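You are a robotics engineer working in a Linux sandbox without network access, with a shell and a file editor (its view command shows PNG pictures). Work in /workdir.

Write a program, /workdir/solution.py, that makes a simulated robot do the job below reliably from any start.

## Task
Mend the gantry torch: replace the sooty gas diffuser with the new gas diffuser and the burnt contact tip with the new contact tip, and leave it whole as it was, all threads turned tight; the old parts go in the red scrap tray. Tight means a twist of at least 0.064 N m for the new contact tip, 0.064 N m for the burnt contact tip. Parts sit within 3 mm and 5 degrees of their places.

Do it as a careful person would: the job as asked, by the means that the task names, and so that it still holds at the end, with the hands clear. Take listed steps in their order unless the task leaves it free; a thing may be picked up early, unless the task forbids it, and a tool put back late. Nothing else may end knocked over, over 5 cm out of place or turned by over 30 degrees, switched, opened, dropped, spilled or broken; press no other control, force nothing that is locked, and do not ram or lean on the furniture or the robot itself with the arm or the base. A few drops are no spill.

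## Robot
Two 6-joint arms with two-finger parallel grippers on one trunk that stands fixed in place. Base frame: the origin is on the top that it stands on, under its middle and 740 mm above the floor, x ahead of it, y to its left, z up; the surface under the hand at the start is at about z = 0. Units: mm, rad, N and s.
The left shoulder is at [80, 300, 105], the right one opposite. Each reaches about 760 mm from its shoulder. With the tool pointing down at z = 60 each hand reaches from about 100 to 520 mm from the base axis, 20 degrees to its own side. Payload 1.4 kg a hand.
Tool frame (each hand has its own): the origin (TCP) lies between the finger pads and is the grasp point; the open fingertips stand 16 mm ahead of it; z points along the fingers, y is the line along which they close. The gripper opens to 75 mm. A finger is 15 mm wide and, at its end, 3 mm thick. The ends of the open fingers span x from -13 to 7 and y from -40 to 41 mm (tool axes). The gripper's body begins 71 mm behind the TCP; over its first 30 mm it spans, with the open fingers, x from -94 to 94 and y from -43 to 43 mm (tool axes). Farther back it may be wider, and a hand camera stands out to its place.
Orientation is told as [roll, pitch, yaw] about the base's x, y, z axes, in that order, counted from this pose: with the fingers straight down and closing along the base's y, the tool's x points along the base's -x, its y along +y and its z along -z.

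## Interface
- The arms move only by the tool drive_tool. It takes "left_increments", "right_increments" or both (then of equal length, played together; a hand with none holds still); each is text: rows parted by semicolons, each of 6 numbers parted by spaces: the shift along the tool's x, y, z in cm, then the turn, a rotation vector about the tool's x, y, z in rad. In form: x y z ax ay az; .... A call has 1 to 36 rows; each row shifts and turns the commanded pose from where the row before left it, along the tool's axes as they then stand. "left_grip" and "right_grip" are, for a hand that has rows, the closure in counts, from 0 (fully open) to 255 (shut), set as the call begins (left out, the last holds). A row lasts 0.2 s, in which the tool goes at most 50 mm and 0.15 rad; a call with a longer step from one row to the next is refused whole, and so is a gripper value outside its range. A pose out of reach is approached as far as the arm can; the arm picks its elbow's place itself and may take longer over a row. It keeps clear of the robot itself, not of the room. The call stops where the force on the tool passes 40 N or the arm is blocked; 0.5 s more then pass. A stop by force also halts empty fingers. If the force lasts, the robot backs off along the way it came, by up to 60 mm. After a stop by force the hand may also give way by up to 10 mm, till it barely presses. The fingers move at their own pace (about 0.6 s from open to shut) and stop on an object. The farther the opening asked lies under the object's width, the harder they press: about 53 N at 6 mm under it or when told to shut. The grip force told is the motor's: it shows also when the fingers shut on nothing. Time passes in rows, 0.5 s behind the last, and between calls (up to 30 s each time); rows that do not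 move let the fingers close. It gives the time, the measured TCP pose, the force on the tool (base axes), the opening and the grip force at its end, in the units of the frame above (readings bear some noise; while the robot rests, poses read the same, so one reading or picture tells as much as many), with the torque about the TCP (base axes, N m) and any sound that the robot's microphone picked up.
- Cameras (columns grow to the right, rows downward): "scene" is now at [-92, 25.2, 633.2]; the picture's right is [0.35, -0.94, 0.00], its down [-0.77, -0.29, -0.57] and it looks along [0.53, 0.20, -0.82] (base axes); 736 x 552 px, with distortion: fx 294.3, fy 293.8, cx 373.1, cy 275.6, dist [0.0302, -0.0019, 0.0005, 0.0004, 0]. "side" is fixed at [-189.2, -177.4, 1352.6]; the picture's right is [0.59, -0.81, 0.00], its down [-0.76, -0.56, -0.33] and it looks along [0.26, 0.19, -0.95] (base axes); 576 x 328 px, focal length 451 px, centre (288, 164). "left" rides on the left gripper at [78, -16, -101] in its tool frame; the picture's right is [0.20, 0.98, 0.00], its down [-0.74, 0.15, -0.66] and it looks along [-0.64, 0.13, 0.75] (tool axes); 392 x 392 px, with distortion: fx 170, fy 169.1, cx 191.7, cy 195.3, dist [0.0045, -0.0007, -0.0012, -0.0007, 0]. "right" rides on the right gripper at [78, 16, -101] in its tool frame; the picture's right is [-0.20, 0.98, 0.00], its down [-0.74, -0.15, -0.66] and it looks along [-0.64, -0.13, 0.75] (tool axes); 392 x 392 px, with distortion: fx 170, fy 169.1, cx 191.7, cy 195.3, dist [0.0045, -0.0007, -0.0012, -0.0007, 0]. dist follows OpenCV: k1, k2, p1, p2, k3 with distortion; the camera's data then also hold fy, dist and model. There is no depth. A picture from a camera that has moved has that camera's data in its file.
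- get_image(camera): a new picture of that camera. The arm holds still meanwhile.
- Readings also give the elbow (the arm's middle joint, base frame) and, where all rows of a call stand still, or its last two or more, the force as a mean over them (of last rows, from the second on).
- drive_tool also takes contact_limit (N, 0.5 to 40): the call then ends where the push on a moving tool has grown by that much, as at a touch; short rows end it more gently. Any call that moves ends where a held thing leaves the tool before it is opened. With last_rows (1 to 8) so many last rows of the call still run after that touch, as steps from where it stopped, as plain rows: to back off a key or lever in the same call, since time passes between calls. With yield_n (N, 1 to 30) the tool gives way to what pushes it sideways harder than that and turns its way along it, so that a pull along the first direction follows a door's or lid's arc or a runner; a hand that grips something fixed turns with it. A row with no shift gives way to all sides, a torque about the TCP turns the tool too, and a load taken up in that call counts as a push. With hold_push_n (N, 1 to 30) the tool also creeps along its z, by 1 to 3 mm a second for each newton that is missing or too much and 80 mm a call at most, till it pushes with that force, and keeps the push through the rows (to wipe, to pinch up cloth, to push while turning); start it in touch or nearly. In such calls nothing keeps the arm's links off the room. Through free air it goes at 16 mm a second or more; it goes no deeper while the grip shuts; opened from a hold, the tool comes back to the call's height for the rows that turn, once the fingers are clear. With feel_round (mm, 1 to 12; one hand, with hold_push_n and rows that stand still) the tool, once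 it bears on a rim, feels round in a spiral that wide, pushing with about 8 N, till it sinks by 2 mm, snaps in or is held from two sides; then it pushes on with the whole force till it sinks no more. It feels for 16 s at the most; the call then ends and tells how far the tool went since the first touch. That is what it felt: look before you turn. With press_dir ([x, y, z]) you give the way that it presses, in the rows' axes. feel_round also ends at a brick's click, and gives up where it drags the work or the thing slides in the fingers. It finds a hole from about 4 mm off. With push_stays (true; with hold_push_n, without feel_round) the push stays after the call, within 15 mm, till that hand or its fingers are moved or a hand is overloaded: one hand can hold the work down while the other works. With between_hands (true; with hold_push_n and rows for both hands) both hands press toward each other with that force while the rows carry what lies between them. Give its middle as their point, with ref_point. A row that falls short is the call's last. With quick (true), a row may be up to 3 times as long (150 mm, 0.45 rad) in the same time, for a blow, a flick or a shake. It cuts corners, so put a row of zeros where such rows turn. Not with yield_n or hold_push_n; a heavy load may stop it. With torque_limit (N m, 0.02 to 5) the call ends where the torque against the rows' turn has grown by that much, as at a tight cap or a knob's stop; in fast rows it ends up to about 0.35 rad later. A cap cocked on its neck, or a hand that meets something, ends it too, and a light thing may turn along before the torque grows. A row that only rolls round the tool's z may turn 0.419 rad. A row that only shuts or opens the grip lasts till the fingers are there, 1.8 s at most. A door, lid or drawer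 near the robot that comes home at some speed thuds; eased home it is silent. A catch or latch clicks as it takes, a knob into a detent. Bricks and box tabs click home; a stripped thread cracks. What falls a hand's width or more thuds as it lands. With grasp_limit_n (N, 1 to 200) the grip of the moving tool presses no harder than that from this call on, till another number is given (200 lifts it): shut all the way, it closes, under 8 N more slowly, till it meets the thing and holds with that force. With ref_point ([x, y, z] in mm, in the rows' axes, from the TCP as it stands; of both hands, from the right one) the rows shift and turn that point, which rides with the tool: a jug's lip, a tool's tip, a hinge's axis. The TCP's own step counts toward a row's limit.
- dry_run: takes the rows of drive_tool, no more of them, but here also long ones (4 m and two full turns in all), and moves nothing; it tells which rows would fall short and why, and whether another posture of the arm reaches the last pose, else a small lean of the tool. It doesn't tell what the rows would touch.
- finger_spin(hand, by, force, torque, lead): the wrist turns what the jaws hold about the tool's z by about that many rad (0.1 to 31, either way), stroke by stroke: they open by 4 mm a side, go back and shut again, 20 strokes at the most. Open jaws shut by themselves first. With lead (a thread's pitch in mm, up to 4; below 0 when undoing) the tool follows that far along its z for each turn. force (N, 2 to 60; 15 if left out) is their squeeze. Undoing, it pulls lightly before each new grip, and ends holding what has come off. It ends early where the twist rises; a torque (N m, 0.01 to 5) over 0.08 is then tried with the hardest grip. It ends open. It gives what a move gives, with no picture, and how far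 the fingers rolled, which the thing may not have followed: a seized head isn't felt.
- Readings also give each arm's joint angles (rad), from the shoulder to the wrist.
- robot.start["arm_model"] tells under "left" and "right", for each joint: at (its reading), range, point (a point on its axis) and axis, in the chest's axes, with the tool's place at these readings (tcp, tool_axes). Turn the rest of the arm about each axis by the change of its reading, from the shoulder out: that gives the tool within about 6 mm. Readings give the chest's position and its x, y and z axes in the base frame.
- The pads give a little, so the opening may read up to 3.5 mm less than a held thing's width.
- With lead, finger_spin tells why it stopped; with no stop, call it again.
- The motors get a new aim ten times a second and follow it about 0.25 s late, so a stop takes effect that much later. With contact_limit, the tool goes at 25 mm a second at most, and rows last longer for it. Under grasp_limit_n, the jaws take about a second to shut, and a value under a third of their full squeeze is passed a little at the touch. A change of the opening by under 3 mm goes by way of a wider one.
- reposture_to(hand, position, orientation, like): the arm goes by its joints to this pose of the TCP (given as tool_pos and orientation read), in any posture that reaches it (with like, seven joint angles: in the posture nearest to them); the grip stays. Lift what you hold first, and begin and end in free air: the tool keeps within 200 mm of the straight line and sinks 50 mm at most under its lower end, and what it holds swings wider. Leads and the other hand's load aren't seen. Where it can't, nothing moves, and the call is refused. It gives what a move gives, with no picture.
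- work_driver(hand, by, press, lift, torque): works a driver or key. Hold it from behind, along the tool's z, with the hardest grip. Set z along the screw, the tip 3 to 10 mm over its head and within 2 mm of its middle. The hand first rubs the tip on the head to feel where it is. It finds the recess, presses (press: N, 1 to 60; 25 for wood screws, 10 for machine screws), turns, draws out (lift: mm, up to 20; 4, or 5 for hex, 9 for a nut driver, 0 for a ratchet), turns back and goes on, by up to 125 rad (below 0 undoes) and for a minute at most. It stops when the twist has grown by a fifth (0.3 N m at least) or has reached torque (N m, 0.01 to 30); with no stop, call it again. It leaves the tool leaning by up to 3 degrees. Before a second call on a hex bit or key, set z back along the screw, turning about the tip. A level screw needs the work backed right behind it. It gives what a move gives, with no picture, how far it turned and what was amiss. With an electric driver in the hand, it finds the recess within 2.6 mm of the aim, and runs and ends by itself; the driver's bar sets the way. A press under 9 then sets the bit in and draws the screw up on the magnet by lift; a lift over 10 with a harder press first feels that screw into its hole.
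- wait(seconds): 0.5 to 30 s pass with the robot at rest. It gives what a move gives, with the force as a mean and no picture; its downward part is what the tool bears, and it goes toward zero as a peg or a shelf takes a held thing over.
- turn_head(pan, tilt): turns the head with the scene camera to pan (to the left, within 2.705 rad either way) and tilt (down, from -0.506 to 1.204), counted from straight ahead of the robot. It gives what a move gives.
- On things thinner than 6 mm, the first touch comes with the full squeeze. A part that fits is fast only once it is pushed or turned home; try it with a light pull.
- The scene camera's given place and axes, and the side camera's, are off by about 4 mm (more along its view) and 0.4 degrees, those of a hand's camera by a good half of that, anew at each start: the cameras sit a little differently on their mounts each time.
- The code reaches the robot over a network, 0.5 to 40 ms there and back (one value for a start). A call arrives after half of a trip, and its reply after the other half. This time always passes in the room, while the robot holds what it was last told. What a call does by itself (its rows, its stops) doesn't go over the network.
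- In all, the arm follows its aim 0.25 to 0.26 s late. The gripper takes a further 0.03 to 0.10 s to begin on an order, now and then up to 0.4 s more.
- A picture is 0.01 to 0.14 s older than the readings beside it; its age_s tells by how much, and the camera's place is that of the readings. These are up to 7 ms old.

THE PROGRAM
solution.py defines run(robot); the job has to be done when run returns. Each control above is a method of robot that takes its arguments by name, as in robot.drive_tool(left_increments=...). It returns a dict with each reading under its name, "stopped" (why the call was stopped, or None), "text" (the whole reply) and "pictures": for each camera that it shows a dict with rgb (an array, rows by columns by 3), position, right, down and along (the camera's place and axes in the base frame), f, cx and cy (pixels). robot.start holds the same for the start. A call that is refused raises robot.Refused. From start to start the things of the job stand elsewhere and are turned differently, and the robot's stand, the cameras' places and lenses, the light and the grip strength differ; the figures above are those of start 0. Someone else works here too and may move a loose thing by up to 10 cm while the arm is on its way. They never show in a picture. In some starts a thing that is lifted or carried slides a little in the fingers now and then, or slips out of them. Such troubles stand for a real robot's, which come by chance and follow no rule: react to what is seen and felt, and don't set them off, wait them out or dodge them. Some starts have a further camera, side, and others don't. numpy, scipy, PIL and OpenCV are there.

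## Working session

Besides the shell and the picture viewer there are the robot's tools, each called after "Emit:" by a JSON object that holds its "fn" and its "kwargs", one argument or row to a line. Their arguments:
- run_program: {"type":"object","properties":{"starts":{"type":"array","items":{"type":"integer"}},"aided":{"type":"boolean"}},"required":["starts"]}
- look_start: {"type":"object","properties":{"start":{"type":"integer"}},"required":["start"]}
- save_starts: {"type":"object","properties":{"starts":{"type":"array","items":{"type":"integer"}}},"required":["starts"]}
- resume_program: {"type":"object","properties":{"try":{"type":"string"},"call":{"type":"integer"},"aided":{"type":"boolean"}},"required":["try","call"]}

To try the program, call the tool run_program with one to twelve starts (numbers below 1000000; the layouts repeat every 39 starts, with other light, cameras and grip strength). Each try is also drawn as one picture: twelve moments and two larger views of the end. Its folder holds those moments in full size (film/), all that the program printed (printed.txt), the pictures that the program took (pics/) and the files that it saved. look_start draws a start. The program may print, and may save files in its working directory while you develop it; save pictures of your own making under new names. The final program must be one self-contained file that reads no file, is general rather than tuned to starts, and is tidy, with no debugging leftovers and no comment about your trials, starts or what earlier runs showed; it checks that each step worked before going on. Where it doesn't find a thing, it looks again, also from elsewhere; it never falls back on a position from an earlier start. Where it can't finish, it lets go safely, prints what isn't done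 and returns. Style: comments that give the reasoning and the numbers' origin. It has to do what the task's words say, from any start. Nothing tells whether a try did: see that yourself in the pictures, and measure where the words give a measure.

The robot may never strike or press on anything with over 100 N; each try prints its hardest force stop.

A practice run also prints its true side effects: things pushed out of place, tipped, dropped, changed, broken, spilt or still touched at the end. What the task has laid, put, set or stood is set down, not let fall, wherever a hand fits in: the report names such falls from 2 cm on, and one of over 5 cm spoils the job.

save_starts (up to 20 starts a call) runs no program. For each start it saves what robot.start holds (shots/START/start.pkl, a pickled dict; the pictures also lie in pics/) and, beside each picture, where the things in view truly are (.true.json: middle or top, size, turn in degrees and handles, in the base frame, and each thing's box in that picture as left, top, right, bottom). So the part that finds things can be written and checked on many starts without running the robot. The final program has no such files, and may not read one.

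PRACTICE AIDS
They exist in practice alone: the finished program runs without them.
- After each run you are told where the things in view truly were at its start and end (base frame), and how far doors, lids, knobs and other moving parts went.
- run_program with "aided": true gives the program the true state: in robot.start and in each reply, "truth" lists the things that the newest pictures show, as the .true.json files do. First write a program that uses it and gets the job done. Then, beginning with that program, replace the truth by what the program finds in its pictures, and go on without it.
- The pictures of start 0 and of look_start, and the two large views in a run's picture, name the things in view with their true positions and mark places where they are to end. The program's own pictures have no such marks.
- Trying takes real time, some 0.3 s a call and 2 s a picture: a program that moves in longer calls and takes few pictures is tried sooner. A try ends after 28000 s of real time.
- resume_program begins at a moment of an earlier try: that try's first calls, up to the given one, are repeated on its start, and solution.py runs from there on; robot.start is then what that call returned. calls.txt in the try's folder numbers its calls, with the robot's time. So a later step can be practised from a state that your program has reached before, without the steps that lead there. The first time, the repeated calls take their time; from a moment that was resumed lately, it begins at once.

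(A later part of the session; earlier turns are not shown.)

View /workdir/pics/s.png

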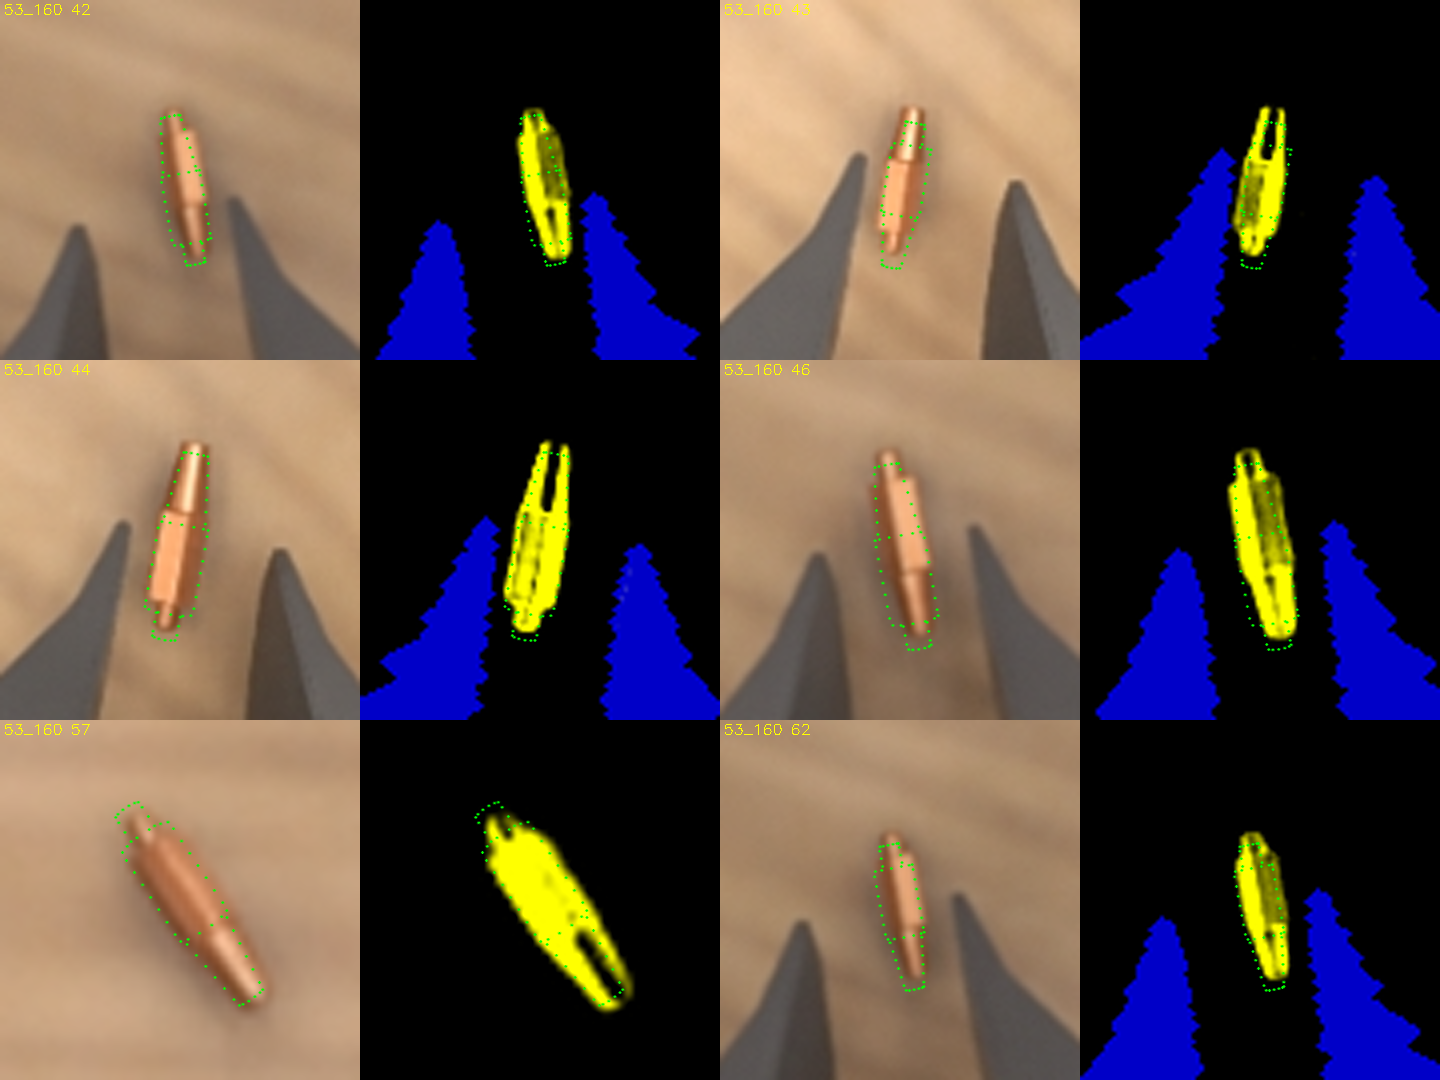

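```bash
cd /workdir/dev && ls -la && wc -l k_*.py head.txt && cat k_find.py
```

```text
total 1086952
drwxr-xr-x  4 agent agent       4096 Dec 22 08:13 .
drwxr-xr-x  7 agent agent       4096 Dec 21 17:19 ..
-rw-r--r--  1 agent agent   14232514 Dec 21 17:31 L6.pkl
-rw-r--r--  1 agent agent   11878004 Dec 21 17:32 L6b.pkl
-rw-r--r--  1 agent agent 1086072637 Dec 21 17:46 L7.pkl
drwxr-xr-x  2 agent agent       4096 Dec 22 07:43 __pycache__
-rw-r--r--  1 agent agent       1071 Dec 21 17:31 ba0.py
-rw-r--r--  1 agent agent       1415 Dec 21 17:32 ba1.py
-rw-r--r--  1 agent agent       3409 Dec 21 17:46 ba2.py
-rw-r--r--  1 agent agent        306 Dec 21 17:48 ba2g.py
-rw-r--r--  1 agent agent       3861 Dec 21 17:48 ba3.py
-rw-r--r--  1 agent agent       4769 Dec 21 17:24 base.py
-rw-r--r--  1 agent agent        512 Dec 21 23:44 build.py
-rw-r--r--  1 agent agent        775 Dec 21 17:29 cam.py
drwxr-xr-x 10 agent agent       4096 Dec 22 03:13 count
-rw-r--r--  1 agent agent        473 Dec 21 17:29 crop.py
-rw-r--r--  1 agent agent        377 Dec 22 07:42 e.py
-rw-r--r--  1 agent agent        212 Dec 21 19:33 ed.py
-rw-r--r--  1 agent agent       2512 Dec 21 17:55 fing.py
-rw-r--r--  1 agent agent       4453 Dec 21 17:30 fit0.py
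-rw-r--r--  1 agent agent        519 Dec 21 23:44 head.txt
-rw-r--r--  1 agent agent      13328 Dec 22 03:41 k_arm.py
-rw-r--r--  1 agent agent      16640 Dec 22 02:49 k_cell.py
-rw-r--r--  1 agent agent      17023 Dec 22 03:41 k_find.py
-rw-r--r--  1 agent agent       5231 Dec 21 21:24 k_geom.py
-rw-r--r--  1 agent agent      15347 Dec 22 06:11 k_job.py
-rw-r--r--  1 agent agent       9258 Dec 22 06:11 k_room.py
-rw-r--r--  1 agent agent      19480 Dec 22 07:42 k_steps.py
-rw-r--r--  1 agent agent       2839 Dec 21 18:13 k_test.py
-rw-r--r--  1 agent agent      14446 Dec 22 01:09 k_vis.py
-rw-r--r--  1 agent agent       1507 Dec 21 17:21 kin0.py
-rwxr-xr-x  1 agent agent        315 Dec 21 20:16 lg
-rw-r--r--  1 agent agent       1110 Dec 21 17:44 play.py
-rw-r--r--  1 agent agent       1131 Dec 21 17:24 plot.py
-rw-r--r--  1 agent agent       1165 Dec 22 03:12 probe_drop.py
-rw-r--r--  1 agent agent        654 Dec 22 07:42 probe_fuzz.py
-rw-r--r--  1 agent agent       1473 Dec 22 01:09 probe_hide.py
-rw-r--r--  1 agent agent       1262 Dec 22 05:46 probe_k.py
-rw-r--r--  1 agent agent       1649 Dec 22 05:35 probe_press.py
-rw-r--r--  1 agent agent       1175 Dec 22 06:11 probe_pull.py
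-rw-r--r--  1 agent agent        610 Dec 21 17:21 sheet.py
-rw-r--r--  1 agent agent        850 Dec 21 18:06 show.py
-rw-r--r--  1 agent agent        993 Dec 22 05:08 sm.py
-rw-r--r--  1 agent agent         66 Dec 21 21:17 sol_wrap.py
-rw-r--r--  1 agent agent     104968 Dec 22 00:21 solution_v1.py
-rw-r--r--  1 agent agent     105969 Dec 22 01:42 solution_v2.py
-rw-r--r--  1 agent agent     108107 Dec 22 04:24 solution_v3.py
-rw-r--r--  1 agent agent     110542 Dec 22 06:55 solution_v4.py
-rw-r--r--  1 agent agent       1132 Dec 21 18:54 t1.py
-rw-r--r--  1 agent agent       2795 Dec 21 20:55 t10.py
-rw-r--r--  1 agent agent        558 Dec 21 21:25 t11.py
-rw-r--r--  1 agent agent        355 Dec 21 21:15 t12.py
-rw-r--r--  1 agent agent       1126 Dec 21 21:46 t13.py
-rw-r--r--  1 agent agent       1490 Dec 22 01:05 t14.py
-rw-r--r--  1 agent agent        812 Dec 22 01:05 t15.py
-rw-r--r--  1 agent agent        853 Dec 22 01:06 t16.py
-rw-r--r--  1 agent agent        901 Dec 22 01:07 t17.py
-rw-r--r--  1 agent agent        691 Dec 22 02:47 t18.py
-rw-r--r--  1 agent agent        492 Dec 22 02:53 t19.py
-rw-r--r--  1 agent agent       1555 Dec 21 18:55 t2.py
-rw-r--r--  1 agent agent       1185 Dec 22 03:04 t20.py
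-rw-r--r--  1 agent agent        602 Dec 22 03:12 t21.py
-rw-r--r--  1 agent agent        787 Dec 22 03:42 t22.py
-rw-r--r--  1 agent agent       1477 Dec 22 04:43 t23.py
-rw-r--r--  1 agent agent       1093 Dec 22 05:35 t24.py
-rw-r--r--  1 agent agent        412 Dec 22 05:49 t25.py
-rw-r--r--  1 agent agent       1281 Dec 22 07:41 t26.py
-rw-r--r--  1 agent agent        721 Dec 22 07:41 t27.py
-rw-r--r--  1 agent agent        452 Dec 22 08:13 t28.py
-rw-r--r--  1 agent agent        745 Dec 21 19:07 t3.py
-rw-r--r--  1 agent agent        515 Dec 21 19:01 t4.py
-rw-r--r--  1 agent agent       1437 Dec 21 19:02 t5.py
-rw-r--r--  1 agent agent       1422 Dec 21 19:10 t6.py
-rw-r--r--  1 agent agent       2572 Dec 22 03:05 t7.py
-rw-r--r--  1 agent agent        648 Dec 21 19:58 t8.py
-rw-r--r--  1 agent agent        378 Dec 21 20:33 t9.py
-rw-r--r--  1 agent agent       1048 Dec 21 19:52 v.py
-rw-r--r--  1 agent agent       6518 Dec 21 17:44 vis.py
-rw-r--r--  1 agent agent       5912 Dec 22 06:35 wrap.py
-rw-r--r--  1 agent agent       2131 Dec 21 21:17 x1.py
   258 k_arm.py
   301 k_cell.py
   337 k_find.py
   155 k_geom.py
   292 k_job.py
   176 k_room.py
   397 k_steps.py
    43 k_test.py
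   292 k_vis.py
     9 head.txt
  2260 total
from k_room import *

# ---------------------------------------------------------------------------
# Finding things: by their colour against the bench's wood, then by their outline
# ---------------------------------------------------------------------------


def disc(radius):
    return cv2.getStructuringElement(cv2.MORPH_ELLIPSE, (2 * radius + 1,) * 2)


def ramp(values, nought, one):
    return np.clip((values - nought) / (one - nought), 0, 1)


def tones(view):
    """Each pixel's redness, coolness and lightness, as logarithms relative to the wood.
    That takes out the light's and the camera's colour cast. The wood's grain stays within
    0.05, 0.1 and 0.3 of zero."""
    red, green, blue = np.moveaxis(view.rgb, -1, 0)
    usual = np.median(view.rgb[(red > 1.35 * blue) & (red < 1.55 * green) & (red > 60)], 0)
    red, green, blue = np.moveaxis(np.log((view.rgb + 4) / (usual + 4)), -1, 0)
    return red - green, blue - red, (red + green + blue) / 3


# Each ramp is centred on a pixel that is half wood. Copper has a redness of 0.3 to 0.55,
# the tray of 0.9 and more; white and grey have a coolness near 0.45, the plate of 1.4.
def copper(redness, coolness, lightness):
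    return ramp(redness, 0.06, 0.2) * ramp(redness, 0.85, 0.7)


def scarlet(redness, coolness, lightness):
    return ramp(redness, 0.2, 0.6)


def grey(redness, coolness, lightness):
    return ramp(coolness, 0.1, 0.26) * ramp(coolness, 1.0, 0.8)


def soot(redness, coolness, lightness):
    """Dark in the red channel, which holds even where the tray tints a part."""
    return ramp(lightness + (redness - coolness) / 3, -0.5, -0.9) * ramp(coolness, 1.0, 0.8)


def wood(redness, coolness, lightness):
    return (abs(redness) < 0.12) & (abs(coolness) < 0.2)


def painted(view, pieces, corner=(0, 0), shape=None, fine=1):
    """How much of each pixel (in a window) the hulls of some point sets (world frame) cover."""
    shape = shape or view.rgb.shape[:2]
    canvas = np.zeros((shape[0] * fine, shape[1] * fine), np.uint8)
    for points in pieces:
        points = points[(points - view.eye) @ view.frame[:3, 2] > 15]
        if len(points) > 2:
            pixels = ((view.project(points) - corner + 0.5) * fine - 0.5) * 16
            cv2.fillConvexPoly(canvas, cv2.convexHull(pixels.round().astype(np.int32)), 255, shift=4)
    return cv2.resize(canvas, shape[::-1], interpolation=cv2.INTER_AREA) / 255


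def clear_of(view, pieces):
    """The pixels that the hulls of some point sets leave free, with a pixel to spare."""
    return 1 - cv2.dilate(painted(view, pieces), disc(1))


def centroid(weights):
    moments = cv2.moments(weights.astype(np.float32))
    return np.array([moments["m10"], moments["m01"]]) / (moments["m00"] + 1e-9)


def filled(blob):
    return cv2.fillConvexPoly(blob.copy(), cv2.convexHull(np.argwhere(blob > 0.5)[:, ::-1].astype(np.int32)), 1.0)


STEEP_SIGHT = 0.4  # sine; along a flatter line of sight, 1 mm in height is over 2 mm in distance


class Thing:
    """Something that lies loose on the bench. Its frame has the origin at its foot."""

    def __init__(self, name, tone, pieces, postures):
        self.name, self.tone, self.pieces, self.postures = name, tone, pieces, postures
        self.middle = UP * np.vstack(pieces)[:, 2].max() / 2
        self.frame, self.votes, self.mounted = None, 0, False
        self.refuted = []  # places where it seemed to be, but a close look showed nothing
        self.floors = [BENCH]  # what it may rest on, from the highest down
        self.blank = []  # faces of another colour, which count neither for nor against it

    @property
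    def centre(self):
        return carry(self.frame, self.middle)

    def likeness(self, view, shown):
        return self.tone(*tones(view))

    def laid(self, posture, view, pixel):
        """The thing in a posture with its middle at a pixel, on the highest floor that is there."""
        middle = carry(posture, self.middle)
        for floor in self.floors:
            place = view.on_level(pixel, middle[2] + floor.high)
            if floor.spans(place):
                break
        return pose(place - middle) @ posture

    def overlap(self, view, posture, blob, shown, corner, rounds):
        """Slides the thing's outline onto a blob; gives its frame and their overlap (0 to 1)."""
        pixel = corner + centroid(blob)
        for _ in range(rounds):
            frame = self.laid(posture, view, pixel)
            whole = painted(view, [carry(frame, piece) for piece in self.pieces], corner, blob.shape, 3)
            counted = 1 - painted(view, [carry(frame, face) for face in self.blank if frame[2, 2] > 0.7], corner, blob.shape)
            cover, seen = whole * shown * counted, blob * counted
            if cover.sum() <= 0.3 * whole.sum():
                return frame, 0.0
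            pixel = pixel + centroid(seen) - centroid(cover)
        overlap = np.minimum(cover, seen).sum() / np.maximum(cover, seen).sum()
        return self.laid(posture, view, pixel), overlap * (0.8 + 0.2 * (whole * shown).sum() / whole.sum())

    def find(self, view, shown, possible):
        """Looks for the thing among the `shown` pixels, at places for which possible(place) holds.

        In one view a standing part can look like a lying one; so the overlaps of all
        postures add up over the views in which the thing has stayed in its place."""
        likeness = cv2.morphologyEx(self.likeness(view, shown).astype(np.float32), cv2.MORPH_OPEN, disc(1)) * shown
        count, labels, stats, middles = cv2.connectedComponentsWithStats((likeness > 0.5).astype(np.uint8))
        best = 0.62, None, None  # a round blob overlaps a tip's outline by about a half
        for label in 1 + np.flatnonzero(stats[1:, cv2.CC_STAT_AREA] > 20):
            frame = self.laid(self.postures[0], view, middles[label])
            place = carry(frame, self.middle)
            if view.ray(middles[label])[2] > -0.2 or not possible(place):
                continue
            x, y, width, height, area = stats[label]
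            border = max(width, height) // 2 + 4
            corner = np.maximum([x - border, y - border], 0)
            window = np.s_[corner[1]:y + height + border, corner[0]:x + width + border]
            blob = likeness[window] * cv2.dilate((labels[window] == label).astype(np.uint8), np.ones((3, 3)))
            size = painted(view, [carry(frame, piece) for piece in self.pieces], corner, blob.shape).sum()
            if not 0.25 * size < area < 3.5 * size:
                continue
            votes = np.array([self.overlap(view, p, blob, shown[window], corner, 2)[1] for p in self.postures])
            shift = np.nan if self.frame is None else norm((place - self.centre)[:2])
            stayed, strayed = shift < 30, shift > 140  # someone may move a thing by 100 mm
            votes = votes + 0.5 * stayed * self.votes
            frame, overlap = self.overlap(view, self.postures[votes.argmax()], blob, shown[window], corner, 5)
            overlap += 0.08 * stayed - 0.15 * strayed
            overlap -= 0.12 * sum(norm((place - wrong)[:2]) < 20 for wrong in self.refuted)
            best = max(best, (overlap, frame, votes), key=lambda entry: entry[0])
        if best[1] is not None:
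            self.fit = best[0]  # dev
            self.frame, self.votes = best[1:]
        return best[1] is not None


class Box(Thing):
    def __init__(self, name, tone, half, height):
        self.half, self.height = np.array(half, float), height
        super().__init__(name, tone, [Solid(pose(), 0, height, half).outline()],
                         [spun(pose(), np.zeros(3), a) for a in np.radians(np.arange(0, 180, 4))])

    def overlap(self, view, posture, blob, shown, corner, rounds):
        """Labels and holes leave gaps in a box's blob; its hull has none."""
        return super().overlap(view, posture, filled(blob) * shown, shown, corner, rounds)

    def solids(self):
        return [Solid(self.frame, 0, self.height, self.half, 1.0)]


class Tray(Box):
    FLOOR = 4.0

    def solids(self):
        """Four walls of 3 mm."""
        return [Solid(self.frame @ pose(np.r_[(self.half - 1.5) * way, 0]), 0, self.height,
                      self.half * (1 - abs(way)), 2.5)
                for way in np.array([(1, 0), (-1, 0), (0, 1), (0, -1)])]

    @property
    def floor(self):
        return Solid(self.frame, 0, self.FLOOR, self.half)


class Part(Thing):
    """A round part of the torch: its (height, radius) profile, the height of its foot when
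    it is home, the height on it and the width where the fingers hold it, and how far above
    home it rests before it is screwed or pressed on."""

    def __init__(self, name, tone, profile, seat, grip, width, play):
        self.profile, self.seat, self.grip, self.width, self.play = profile, seat, grip, width, play
        self.length, self.radius = np.max(profile, 0)
        rings = [circle(z * UP, r)[0] for z, r in profile]
        lying = pose((0, 0, width / 2), turn(LEFTWARD * np.pi / 2))
        super().__init__(name, tone, [np.vstack(pair) for pair in zip(rings, rings[1:]) if np.ptp(np.vstack(pair)[:, 2])],
                         [pose()] + [spun(lying, np.zeros(3), a) for a in np.radians(np.arange(0, 360, 10))])

    @property
    def home(self):
        return pose(self.seat * UP)

    @property
    def standing(self):
        return self.frame[2, 2] > 0.7

    def solids(self):
        return [Solid(self.frame, 0, self.length, radius=self.radius)]

    def fit_outline(self, view, arm, frame, spread):
        """Fits the outline, but for what the hand hides. `spread` is the doubt of a step about
        the gripped point. Gives the new frame and the number of edges that agree."""
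        into_hand, centre = inverse(arm.hand), pose(self.grip * UP)
        top = self.length - 0.5 if self.blank else np.inf  # a pale rim's inner edge would be taken for its outer

        def edges(moved, reach):
            points, found, normals = turned_edges(view, moved @ inverse(centre), reach, self.profile,
                                                  lambda p: in_hand(carry(into_hand, p), arm.opening, 0.3), top)
            return points - self.grip * UP, found, normals

        step, _, agreeing = match(view, edges, frame @ centre, np.diag(np.r_[spread, 1e-4] ** 2), (8, 6, 4, 3, 2.5), blur=0.7)
        return frame @ centre @ nudge(step) @ inverse(centre), agreeing

    def spheres(self, frame):
        """Spheres along the part and round its rim; a little slim, as it may begin in touch."""
        radius = self.width / 2 - 1
        core = [(0, 0, z, radius) for z in np.linspace(radius + 1, self.length - radius, int(self.length / radius))]
        rim = np.c_[circle(2 * UP, self.profile[0][1] - 2)[0], np.ones(12)]
        spheres = np.vstack([core, rim])
        return np.c_[carry(frame, spheres[:, :3]), spheres[:, 3]]


class BrightTip(Part):
    """The new tip. Where it mirrors the blue plate it is nearly black; so near the plate,
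    black counts as well if it joins on to copper."""

    def likeness(self, view, shown):
        redness, coolness, lightness = tones(view)
        own = self.tone(redness, coolness, lightness)
        near = (painted(view, [Solid(PLATE.frame, 0, 36, PLATE.half, 6).outline()])
                * clear_of(view, [solid.outline() for solid in BLACK_NECK]))
        both = np.maximum(own, near * ramp(lightness, -0.6, -0.9) * ramp(coolness, 1.2, 0.9))
        count, labels = cv2.connectedComponents(cv2.morphologyEx(np.uint8(both * shown > 0.5), cv2.MORPH_OPEN, disc(1)))
        coppery = np.bincount(labels.ravel(), own.ravel(), count) > 0.25 * np.bincount(labels.ravel(), None, count)
        return np.where(coppery[labels], both, own)


class Nozzle(Part):
    """Lying, the nozzle mirrors the ceiling: its back is then hardly redder than the wood, but
    warmer by 0.2 and more, and has a pale gleam along its middle."""

    def likeness(self, view, shown):
        redness, coolness, lightness = tones(view)
        warm = ramp(redness - coolness, 0.1, 0.24) * ramp(redness, 0.02, 0.07) * ramp(redness, 0.85, 0.7)
        own = np.maximum(self.tone(redness, coolness, lightness), warm)
        gleam = ramp(lightness, 0.0, 0.1) * ramp(coolness, 0.3, 0.2)
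        return np.maximum(own, gleam * cv2.morphologyEx(own.astype(np.float32), cv2.MORPH_CLOSE, disc(7)))

    def overlap(self, view, posture, blob, shown, corner, rounds):
        return super().overlap(view, posture, filled(blob) * shown, shown, corner, rounds)


class WhiteRing(Part):
    """The new diffuser. Its outline is much the same standing or lying and its wall takes on
    the wood's tint, but standing it shows a white rim round a dark bore of 14 mm."""

    def overlap(self, view, posture, blob, shown, corner, rounds):
        frame, overlap = super().overlap(view, posture, blob, shown, corner, rounds)
        if posture[2, 2] < 0.5:
            lit = view.colour(view.project([carry(frame, self.middle) + 8 * UP])).mean() > view.rgb[::4, ::4].mean()
            return frame, 0.8 * overlap * lit
        place = carry(frame, self.middle)
        if unit(view.eye - place)[2] < STEEP_SIGHT and self.frame is not None and norm(place - self.centre) < 20:
            return frame, overlap  # the rim is seen edge-on, so the outline in the known place has to do
        shifts = np.mgrid[-7:7.1:0.5, -7:7.1:0.5, :1].reshape(3, -1, 1).transpose(1, 2, 0)
        bore, rim, beyond = [
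            np.log(view.colour(view.project(circle(self.length * UP, r, 16)[0] + shifts, frame)).mean(-1) + 4)
            for r in (5.2, 8.5, 11.8)]
        best = np.argmax((2 * rim - bore - beyond).mean(1))
        contrast = np.percentile(rim[best] - np.maximum(bore[best], beyond[best]), 30)
        return frame @ pose(shifts[best, 0]), 0.95 * ramp(contrast, -0.1, 0.25) * (overlap > 0.4)


TIP = [(0, 3), (7, 3), (7, 6), (28, 6), (28, 5.2), (45, 3)]  # thread, hexagon, cone
DIFFUSER = [(0, 10), (20, 10)]
NOZZLE = [(0, 12.75), (1, 13.75), (57, 13.75), (76, 10.5)]


def find_torch(view):
    """The torch's frame in the frame of a view from the head, or None.

    The plate is the blue patch of its size; the fit of its edges, washers and nozzle tells
    which end is which."""
    blue = cv2.morphologyEx(is_blue(view.rgb).astype(np.uint8), cv2.MORPH_CLOSE, np.ones((5, 5)))
    count, labels, stats, _ = cv2.connectedComponentsWithStats(blue)
    doubt = np.diag(np.array([15, 15, 4, 0.007, 0.007, 0.06]) ** 2)  # the camera's errors, as told
    best = 70, None
    for label in 1 + np.flatnonzero(stats[1:, cv2.CC_STAT_AREA] > 500):
        pixels = np.argwhere(labels == label)[:, ::-1]
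        middle, sides, degrees = cv2.minAreaRect(view.on_level(pixels, PLATE_TOP)[:, :2].astype(np.float32))
        if abs(max(sides) - 215) > 30 or abs(min(sides) - 100) > 30:
            continue
        for angle in np.radians(degrees + 90 * (sides[0] > sides[1]) + np.array([0, 180])):
            torch = pose((*middle, 0), turn(UP * angle)) @ pose(-65 * LEFTWARD)

            def edges(frame, reach):
                return joined([plate_edges(view, frame, reach, lambda p: in_torch(p, 141)),
                               turned_edges(view, frame, reach, [(z + 65, r) for z, r in NOZZLE],
                                            lambda p: p[..., 2] < 0)])

            step, _, agreeing = match(view, edges, torch, doubt, (5, 4, 3, 2.5))
            best = max(best, (agreeing, torch @ nudge(step)), key=lambda entry: entry[0])
    return best[1]


LEAFLET_WIDTH, LEAFLET_HEIGHT, LEAFLET_LEAN, LEAFLET_LIP = 420, 282, 0.35, 4.5


def find_leaflet(view, possible):
    """The standing leaflet as a solid, from the straight line where its paper meets the wood."""
    redness, coolness, lightness = tones(view)
    paper = (coolness > 0.2) & (lightness > 0.1)
    bench = (abs(redness) < 0.1) & (abs(coolness) < 0.15)
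    rows, columns = np.nonzero(paper[:-4] & ~paper[1:-3] & bench[4:])
    points = view.on_level(np.c_[columns, rows + 0.5], 0)
    points = points[[possible(point) for point in points]]
    best = 60, None, None  # its lower edge is some 150 pixels long, the rack's 40
    for angle in np.radians(np.arange(-60, 60, 0.5)):
        depths = points @ turn(UP * angle)[:, 0]
        on_line = abs(depths - depths[:, None]) < 3
        row = on_line[on_line.sum(1).argmax()]
        best = max(best, (row.sum(), angle, points[row]), key=lambda entry: entry[0])
    if best[1] is None:
        return []
    rotation = turn(UP * best[1])
    depths, across, _ = (best[2] @ rotation).T
    across = across[abs(across - np.median(across)) < 0.65 * LEAFLET_WIDTH]
    frame = pose(rotation @ [depths.mean() - LEAFLET_LIP, (across.min() + across.max()) / 2, 0],
                 rotation @ turn(LEFTWARD * LEAFLET_LEAN))
    half_width = LEAFLET_WIDTH - min(np.ptp(across), LEAFLET_WIDTH) / 2  # allows for a hidden end
    return [Solid(frame @ pose(80 * AHEAD), -10, LEAFLET_HEIGHT + 6, (80, half_width), 6)]
```

```bash
cd /workdir/dev && cat t10.py; cat v.py; cat e.py; cmp ../solution.py solution_v4.py && echo same_as_v4
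```

```text
# offline finder on recorded views: t10.py thing run_start ...
from k_steps import *
from t7 import make
from show import *
import sys
def runs(n):
    n,s=n.split('_');return f'{int(n):03d}_start{s}'
OPT=[a for a in sys.argv if a[0]=='-'];sys.argv=[a for a in sys.argv if a[0]!='-']
class Fake:
    pass
def replay(run,name,show=(),fresh=False):
    s=int(run.split('_')[1])%39;L=load(runs(run));j=make(s);th=[t for t in j.things if name in t.name][0];th.frame=None;T=[];good=[]
    real=j.arms;key={'nozzle':'long copper nozzle'}.get(th.name,th.name)
    for i,l in enumerate(L):
        v=unrec(l)
        if l['load']==th.name:
            th.frame=None;continue
        for t in j.things:
            if t is not th:t.frame=l['things'][t.name];t.mounted=t.frame is not None and t.frame[2,3]>50
        f=l['things'][th.name]
        if f is not None and f[2,3]>50:continue
        arm=None
        if l['tag']=='survey':j.leaflet=find_leaflet(v,j.on_bench) or j.leaflet;j.arms=real
        else:
            if i<2 or (i<5 and l['h']=='left'):continue
            arm=Fake();arm.name=l['h'];arm.hand=l['hand'];arm.opening=l['opening'];arm.held=l['held']
            arm.load=l['load'] and [t for t in j.things if t.name==l['load']][0];j.arms=[a for a in real if a.name!=arm.name]
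        tr=l['truth'].get(key)
        if '-f' in OPT:th.frame=None
        r=j.sees(v,th,arm);near=tr is not None and arm and norm(tr[0]-v.eye)<330 and v.inside(v.project(tr[0]),10)
        if r or near or (not arm and i<12):
            m='%s #%d %s '%(run,i,l['h'] or 'head')
            if r:
                vt=th.votes;k=vt.argmax();opp=vt[1+(k-1+18)%36] if k else vt[1:].max()
                m+='%s fit%.2f err%s votes %.2f/%.2f/up%.2f'%('up' if th.standing else 'lying%d'%np.degrees(np.arctan2(th.frame[1,2],th.frame[0,2])),th.fit,tr and (th.centre-tr[0]).round(1),vt[k],opp,vt[0])
            else:m+='NO'
            if not r or tr is None or norm(th.centre-tr[0])>3 or '-v' in OPT:print(m)
            else:good.append(th.fit)
        if i in show:
            sh=j.shown(v,arm,th);p=tr[0] if tr else th.centre;w=90 if arm else 45
            S=[v.project(silhouette(th.profile,carry(inverse(th.frame),v.eye),3)[0],th.frame)] if r else []
            T.append(cv2.resize(draw(v,S,360//w,around(v,p,w),.8,'%s %d'%(run,i)),(360,360)))
            u=copy.copy(v);u.rgb=np.dstack([th.tone(*tones(v))*255,th.likeness(v,sh)*255,(1-sh)*200]).astype(np.float32)
            T.append(cv2.resize(draw(u,S,360//w,around(v,p,w),1),(360,360)))
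    print(run,'good',len(good),np.round(np.percentile(good or [0],[0,50]),2));return T
if __name__=='__main__':
    T=[]
    for a in sys.argv[2:]:
        r,*sh=a.split(':');T+=replay(r,sys.argv[1],[int(x) for x in sh[0].split(',')] if sh else ())
    if T:out(T,4)
# v.py run idx[:box] ...   draws recorded views with the believed things
from k_steps import *
from show import draw,load,out,unrec,around
import sys,glob
def runs(n):
    n,s=n.split('_');return f'{int(n):03d}_start{s}'
PROF={'nozzle':NOZZLE,'burnt contact tip':TIP,'new contact tip':TIP,'sooty gas diffuser':DIFFUSER,'new gas diffuser':DIFFUSER}
if __name__=='__main__':
  T=[]
  for a in sys.argv[1:]:
    if a[0]=='r':L=load(runs(a[1:]));continue
    i,*z=a.split(':');l=L[int(i)];v=unrec(l);S=[]
    F=dict(l['things'])
    if l['load']:F[l['load']]=l['hand']@l['held']
    for n,f in F.items():
        if f is not None and n in PROF:
            try:S.append(v.project(silhouette(PROF[n],carry(inverse(f),v.eye),5)[0],f))
            except Exception:pass
    if z:
        q=z[0].split(',');w=int(q[-1]);p=np.array(q[:3],float) if len(q)>1 else carry(l['hand'],(0,0,10))
        T.append(cv2.resize(draw(v,S,max(1,480//w),around(v,p,w),.8,a),(480,480)))
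    else:T.append(cv2.resize(draw(v,S,2,None,.8,a),(480,480)))
  out(T,min(len(T),3))
import ed
ed.rep('k_steps.py',
'''            if self.foot_height(arm) < entry - 3.5:
''','''            if self.foot_height(arm) < entry - 2.8:  # on the rim it reads within 2 mm of the rim's height
''',
'''            if part is not self.old_diffuser:
                raise''','''            if part is not self.old_diffuser or self.nozzle.mounted:
                raise''')
same_as_v4
```

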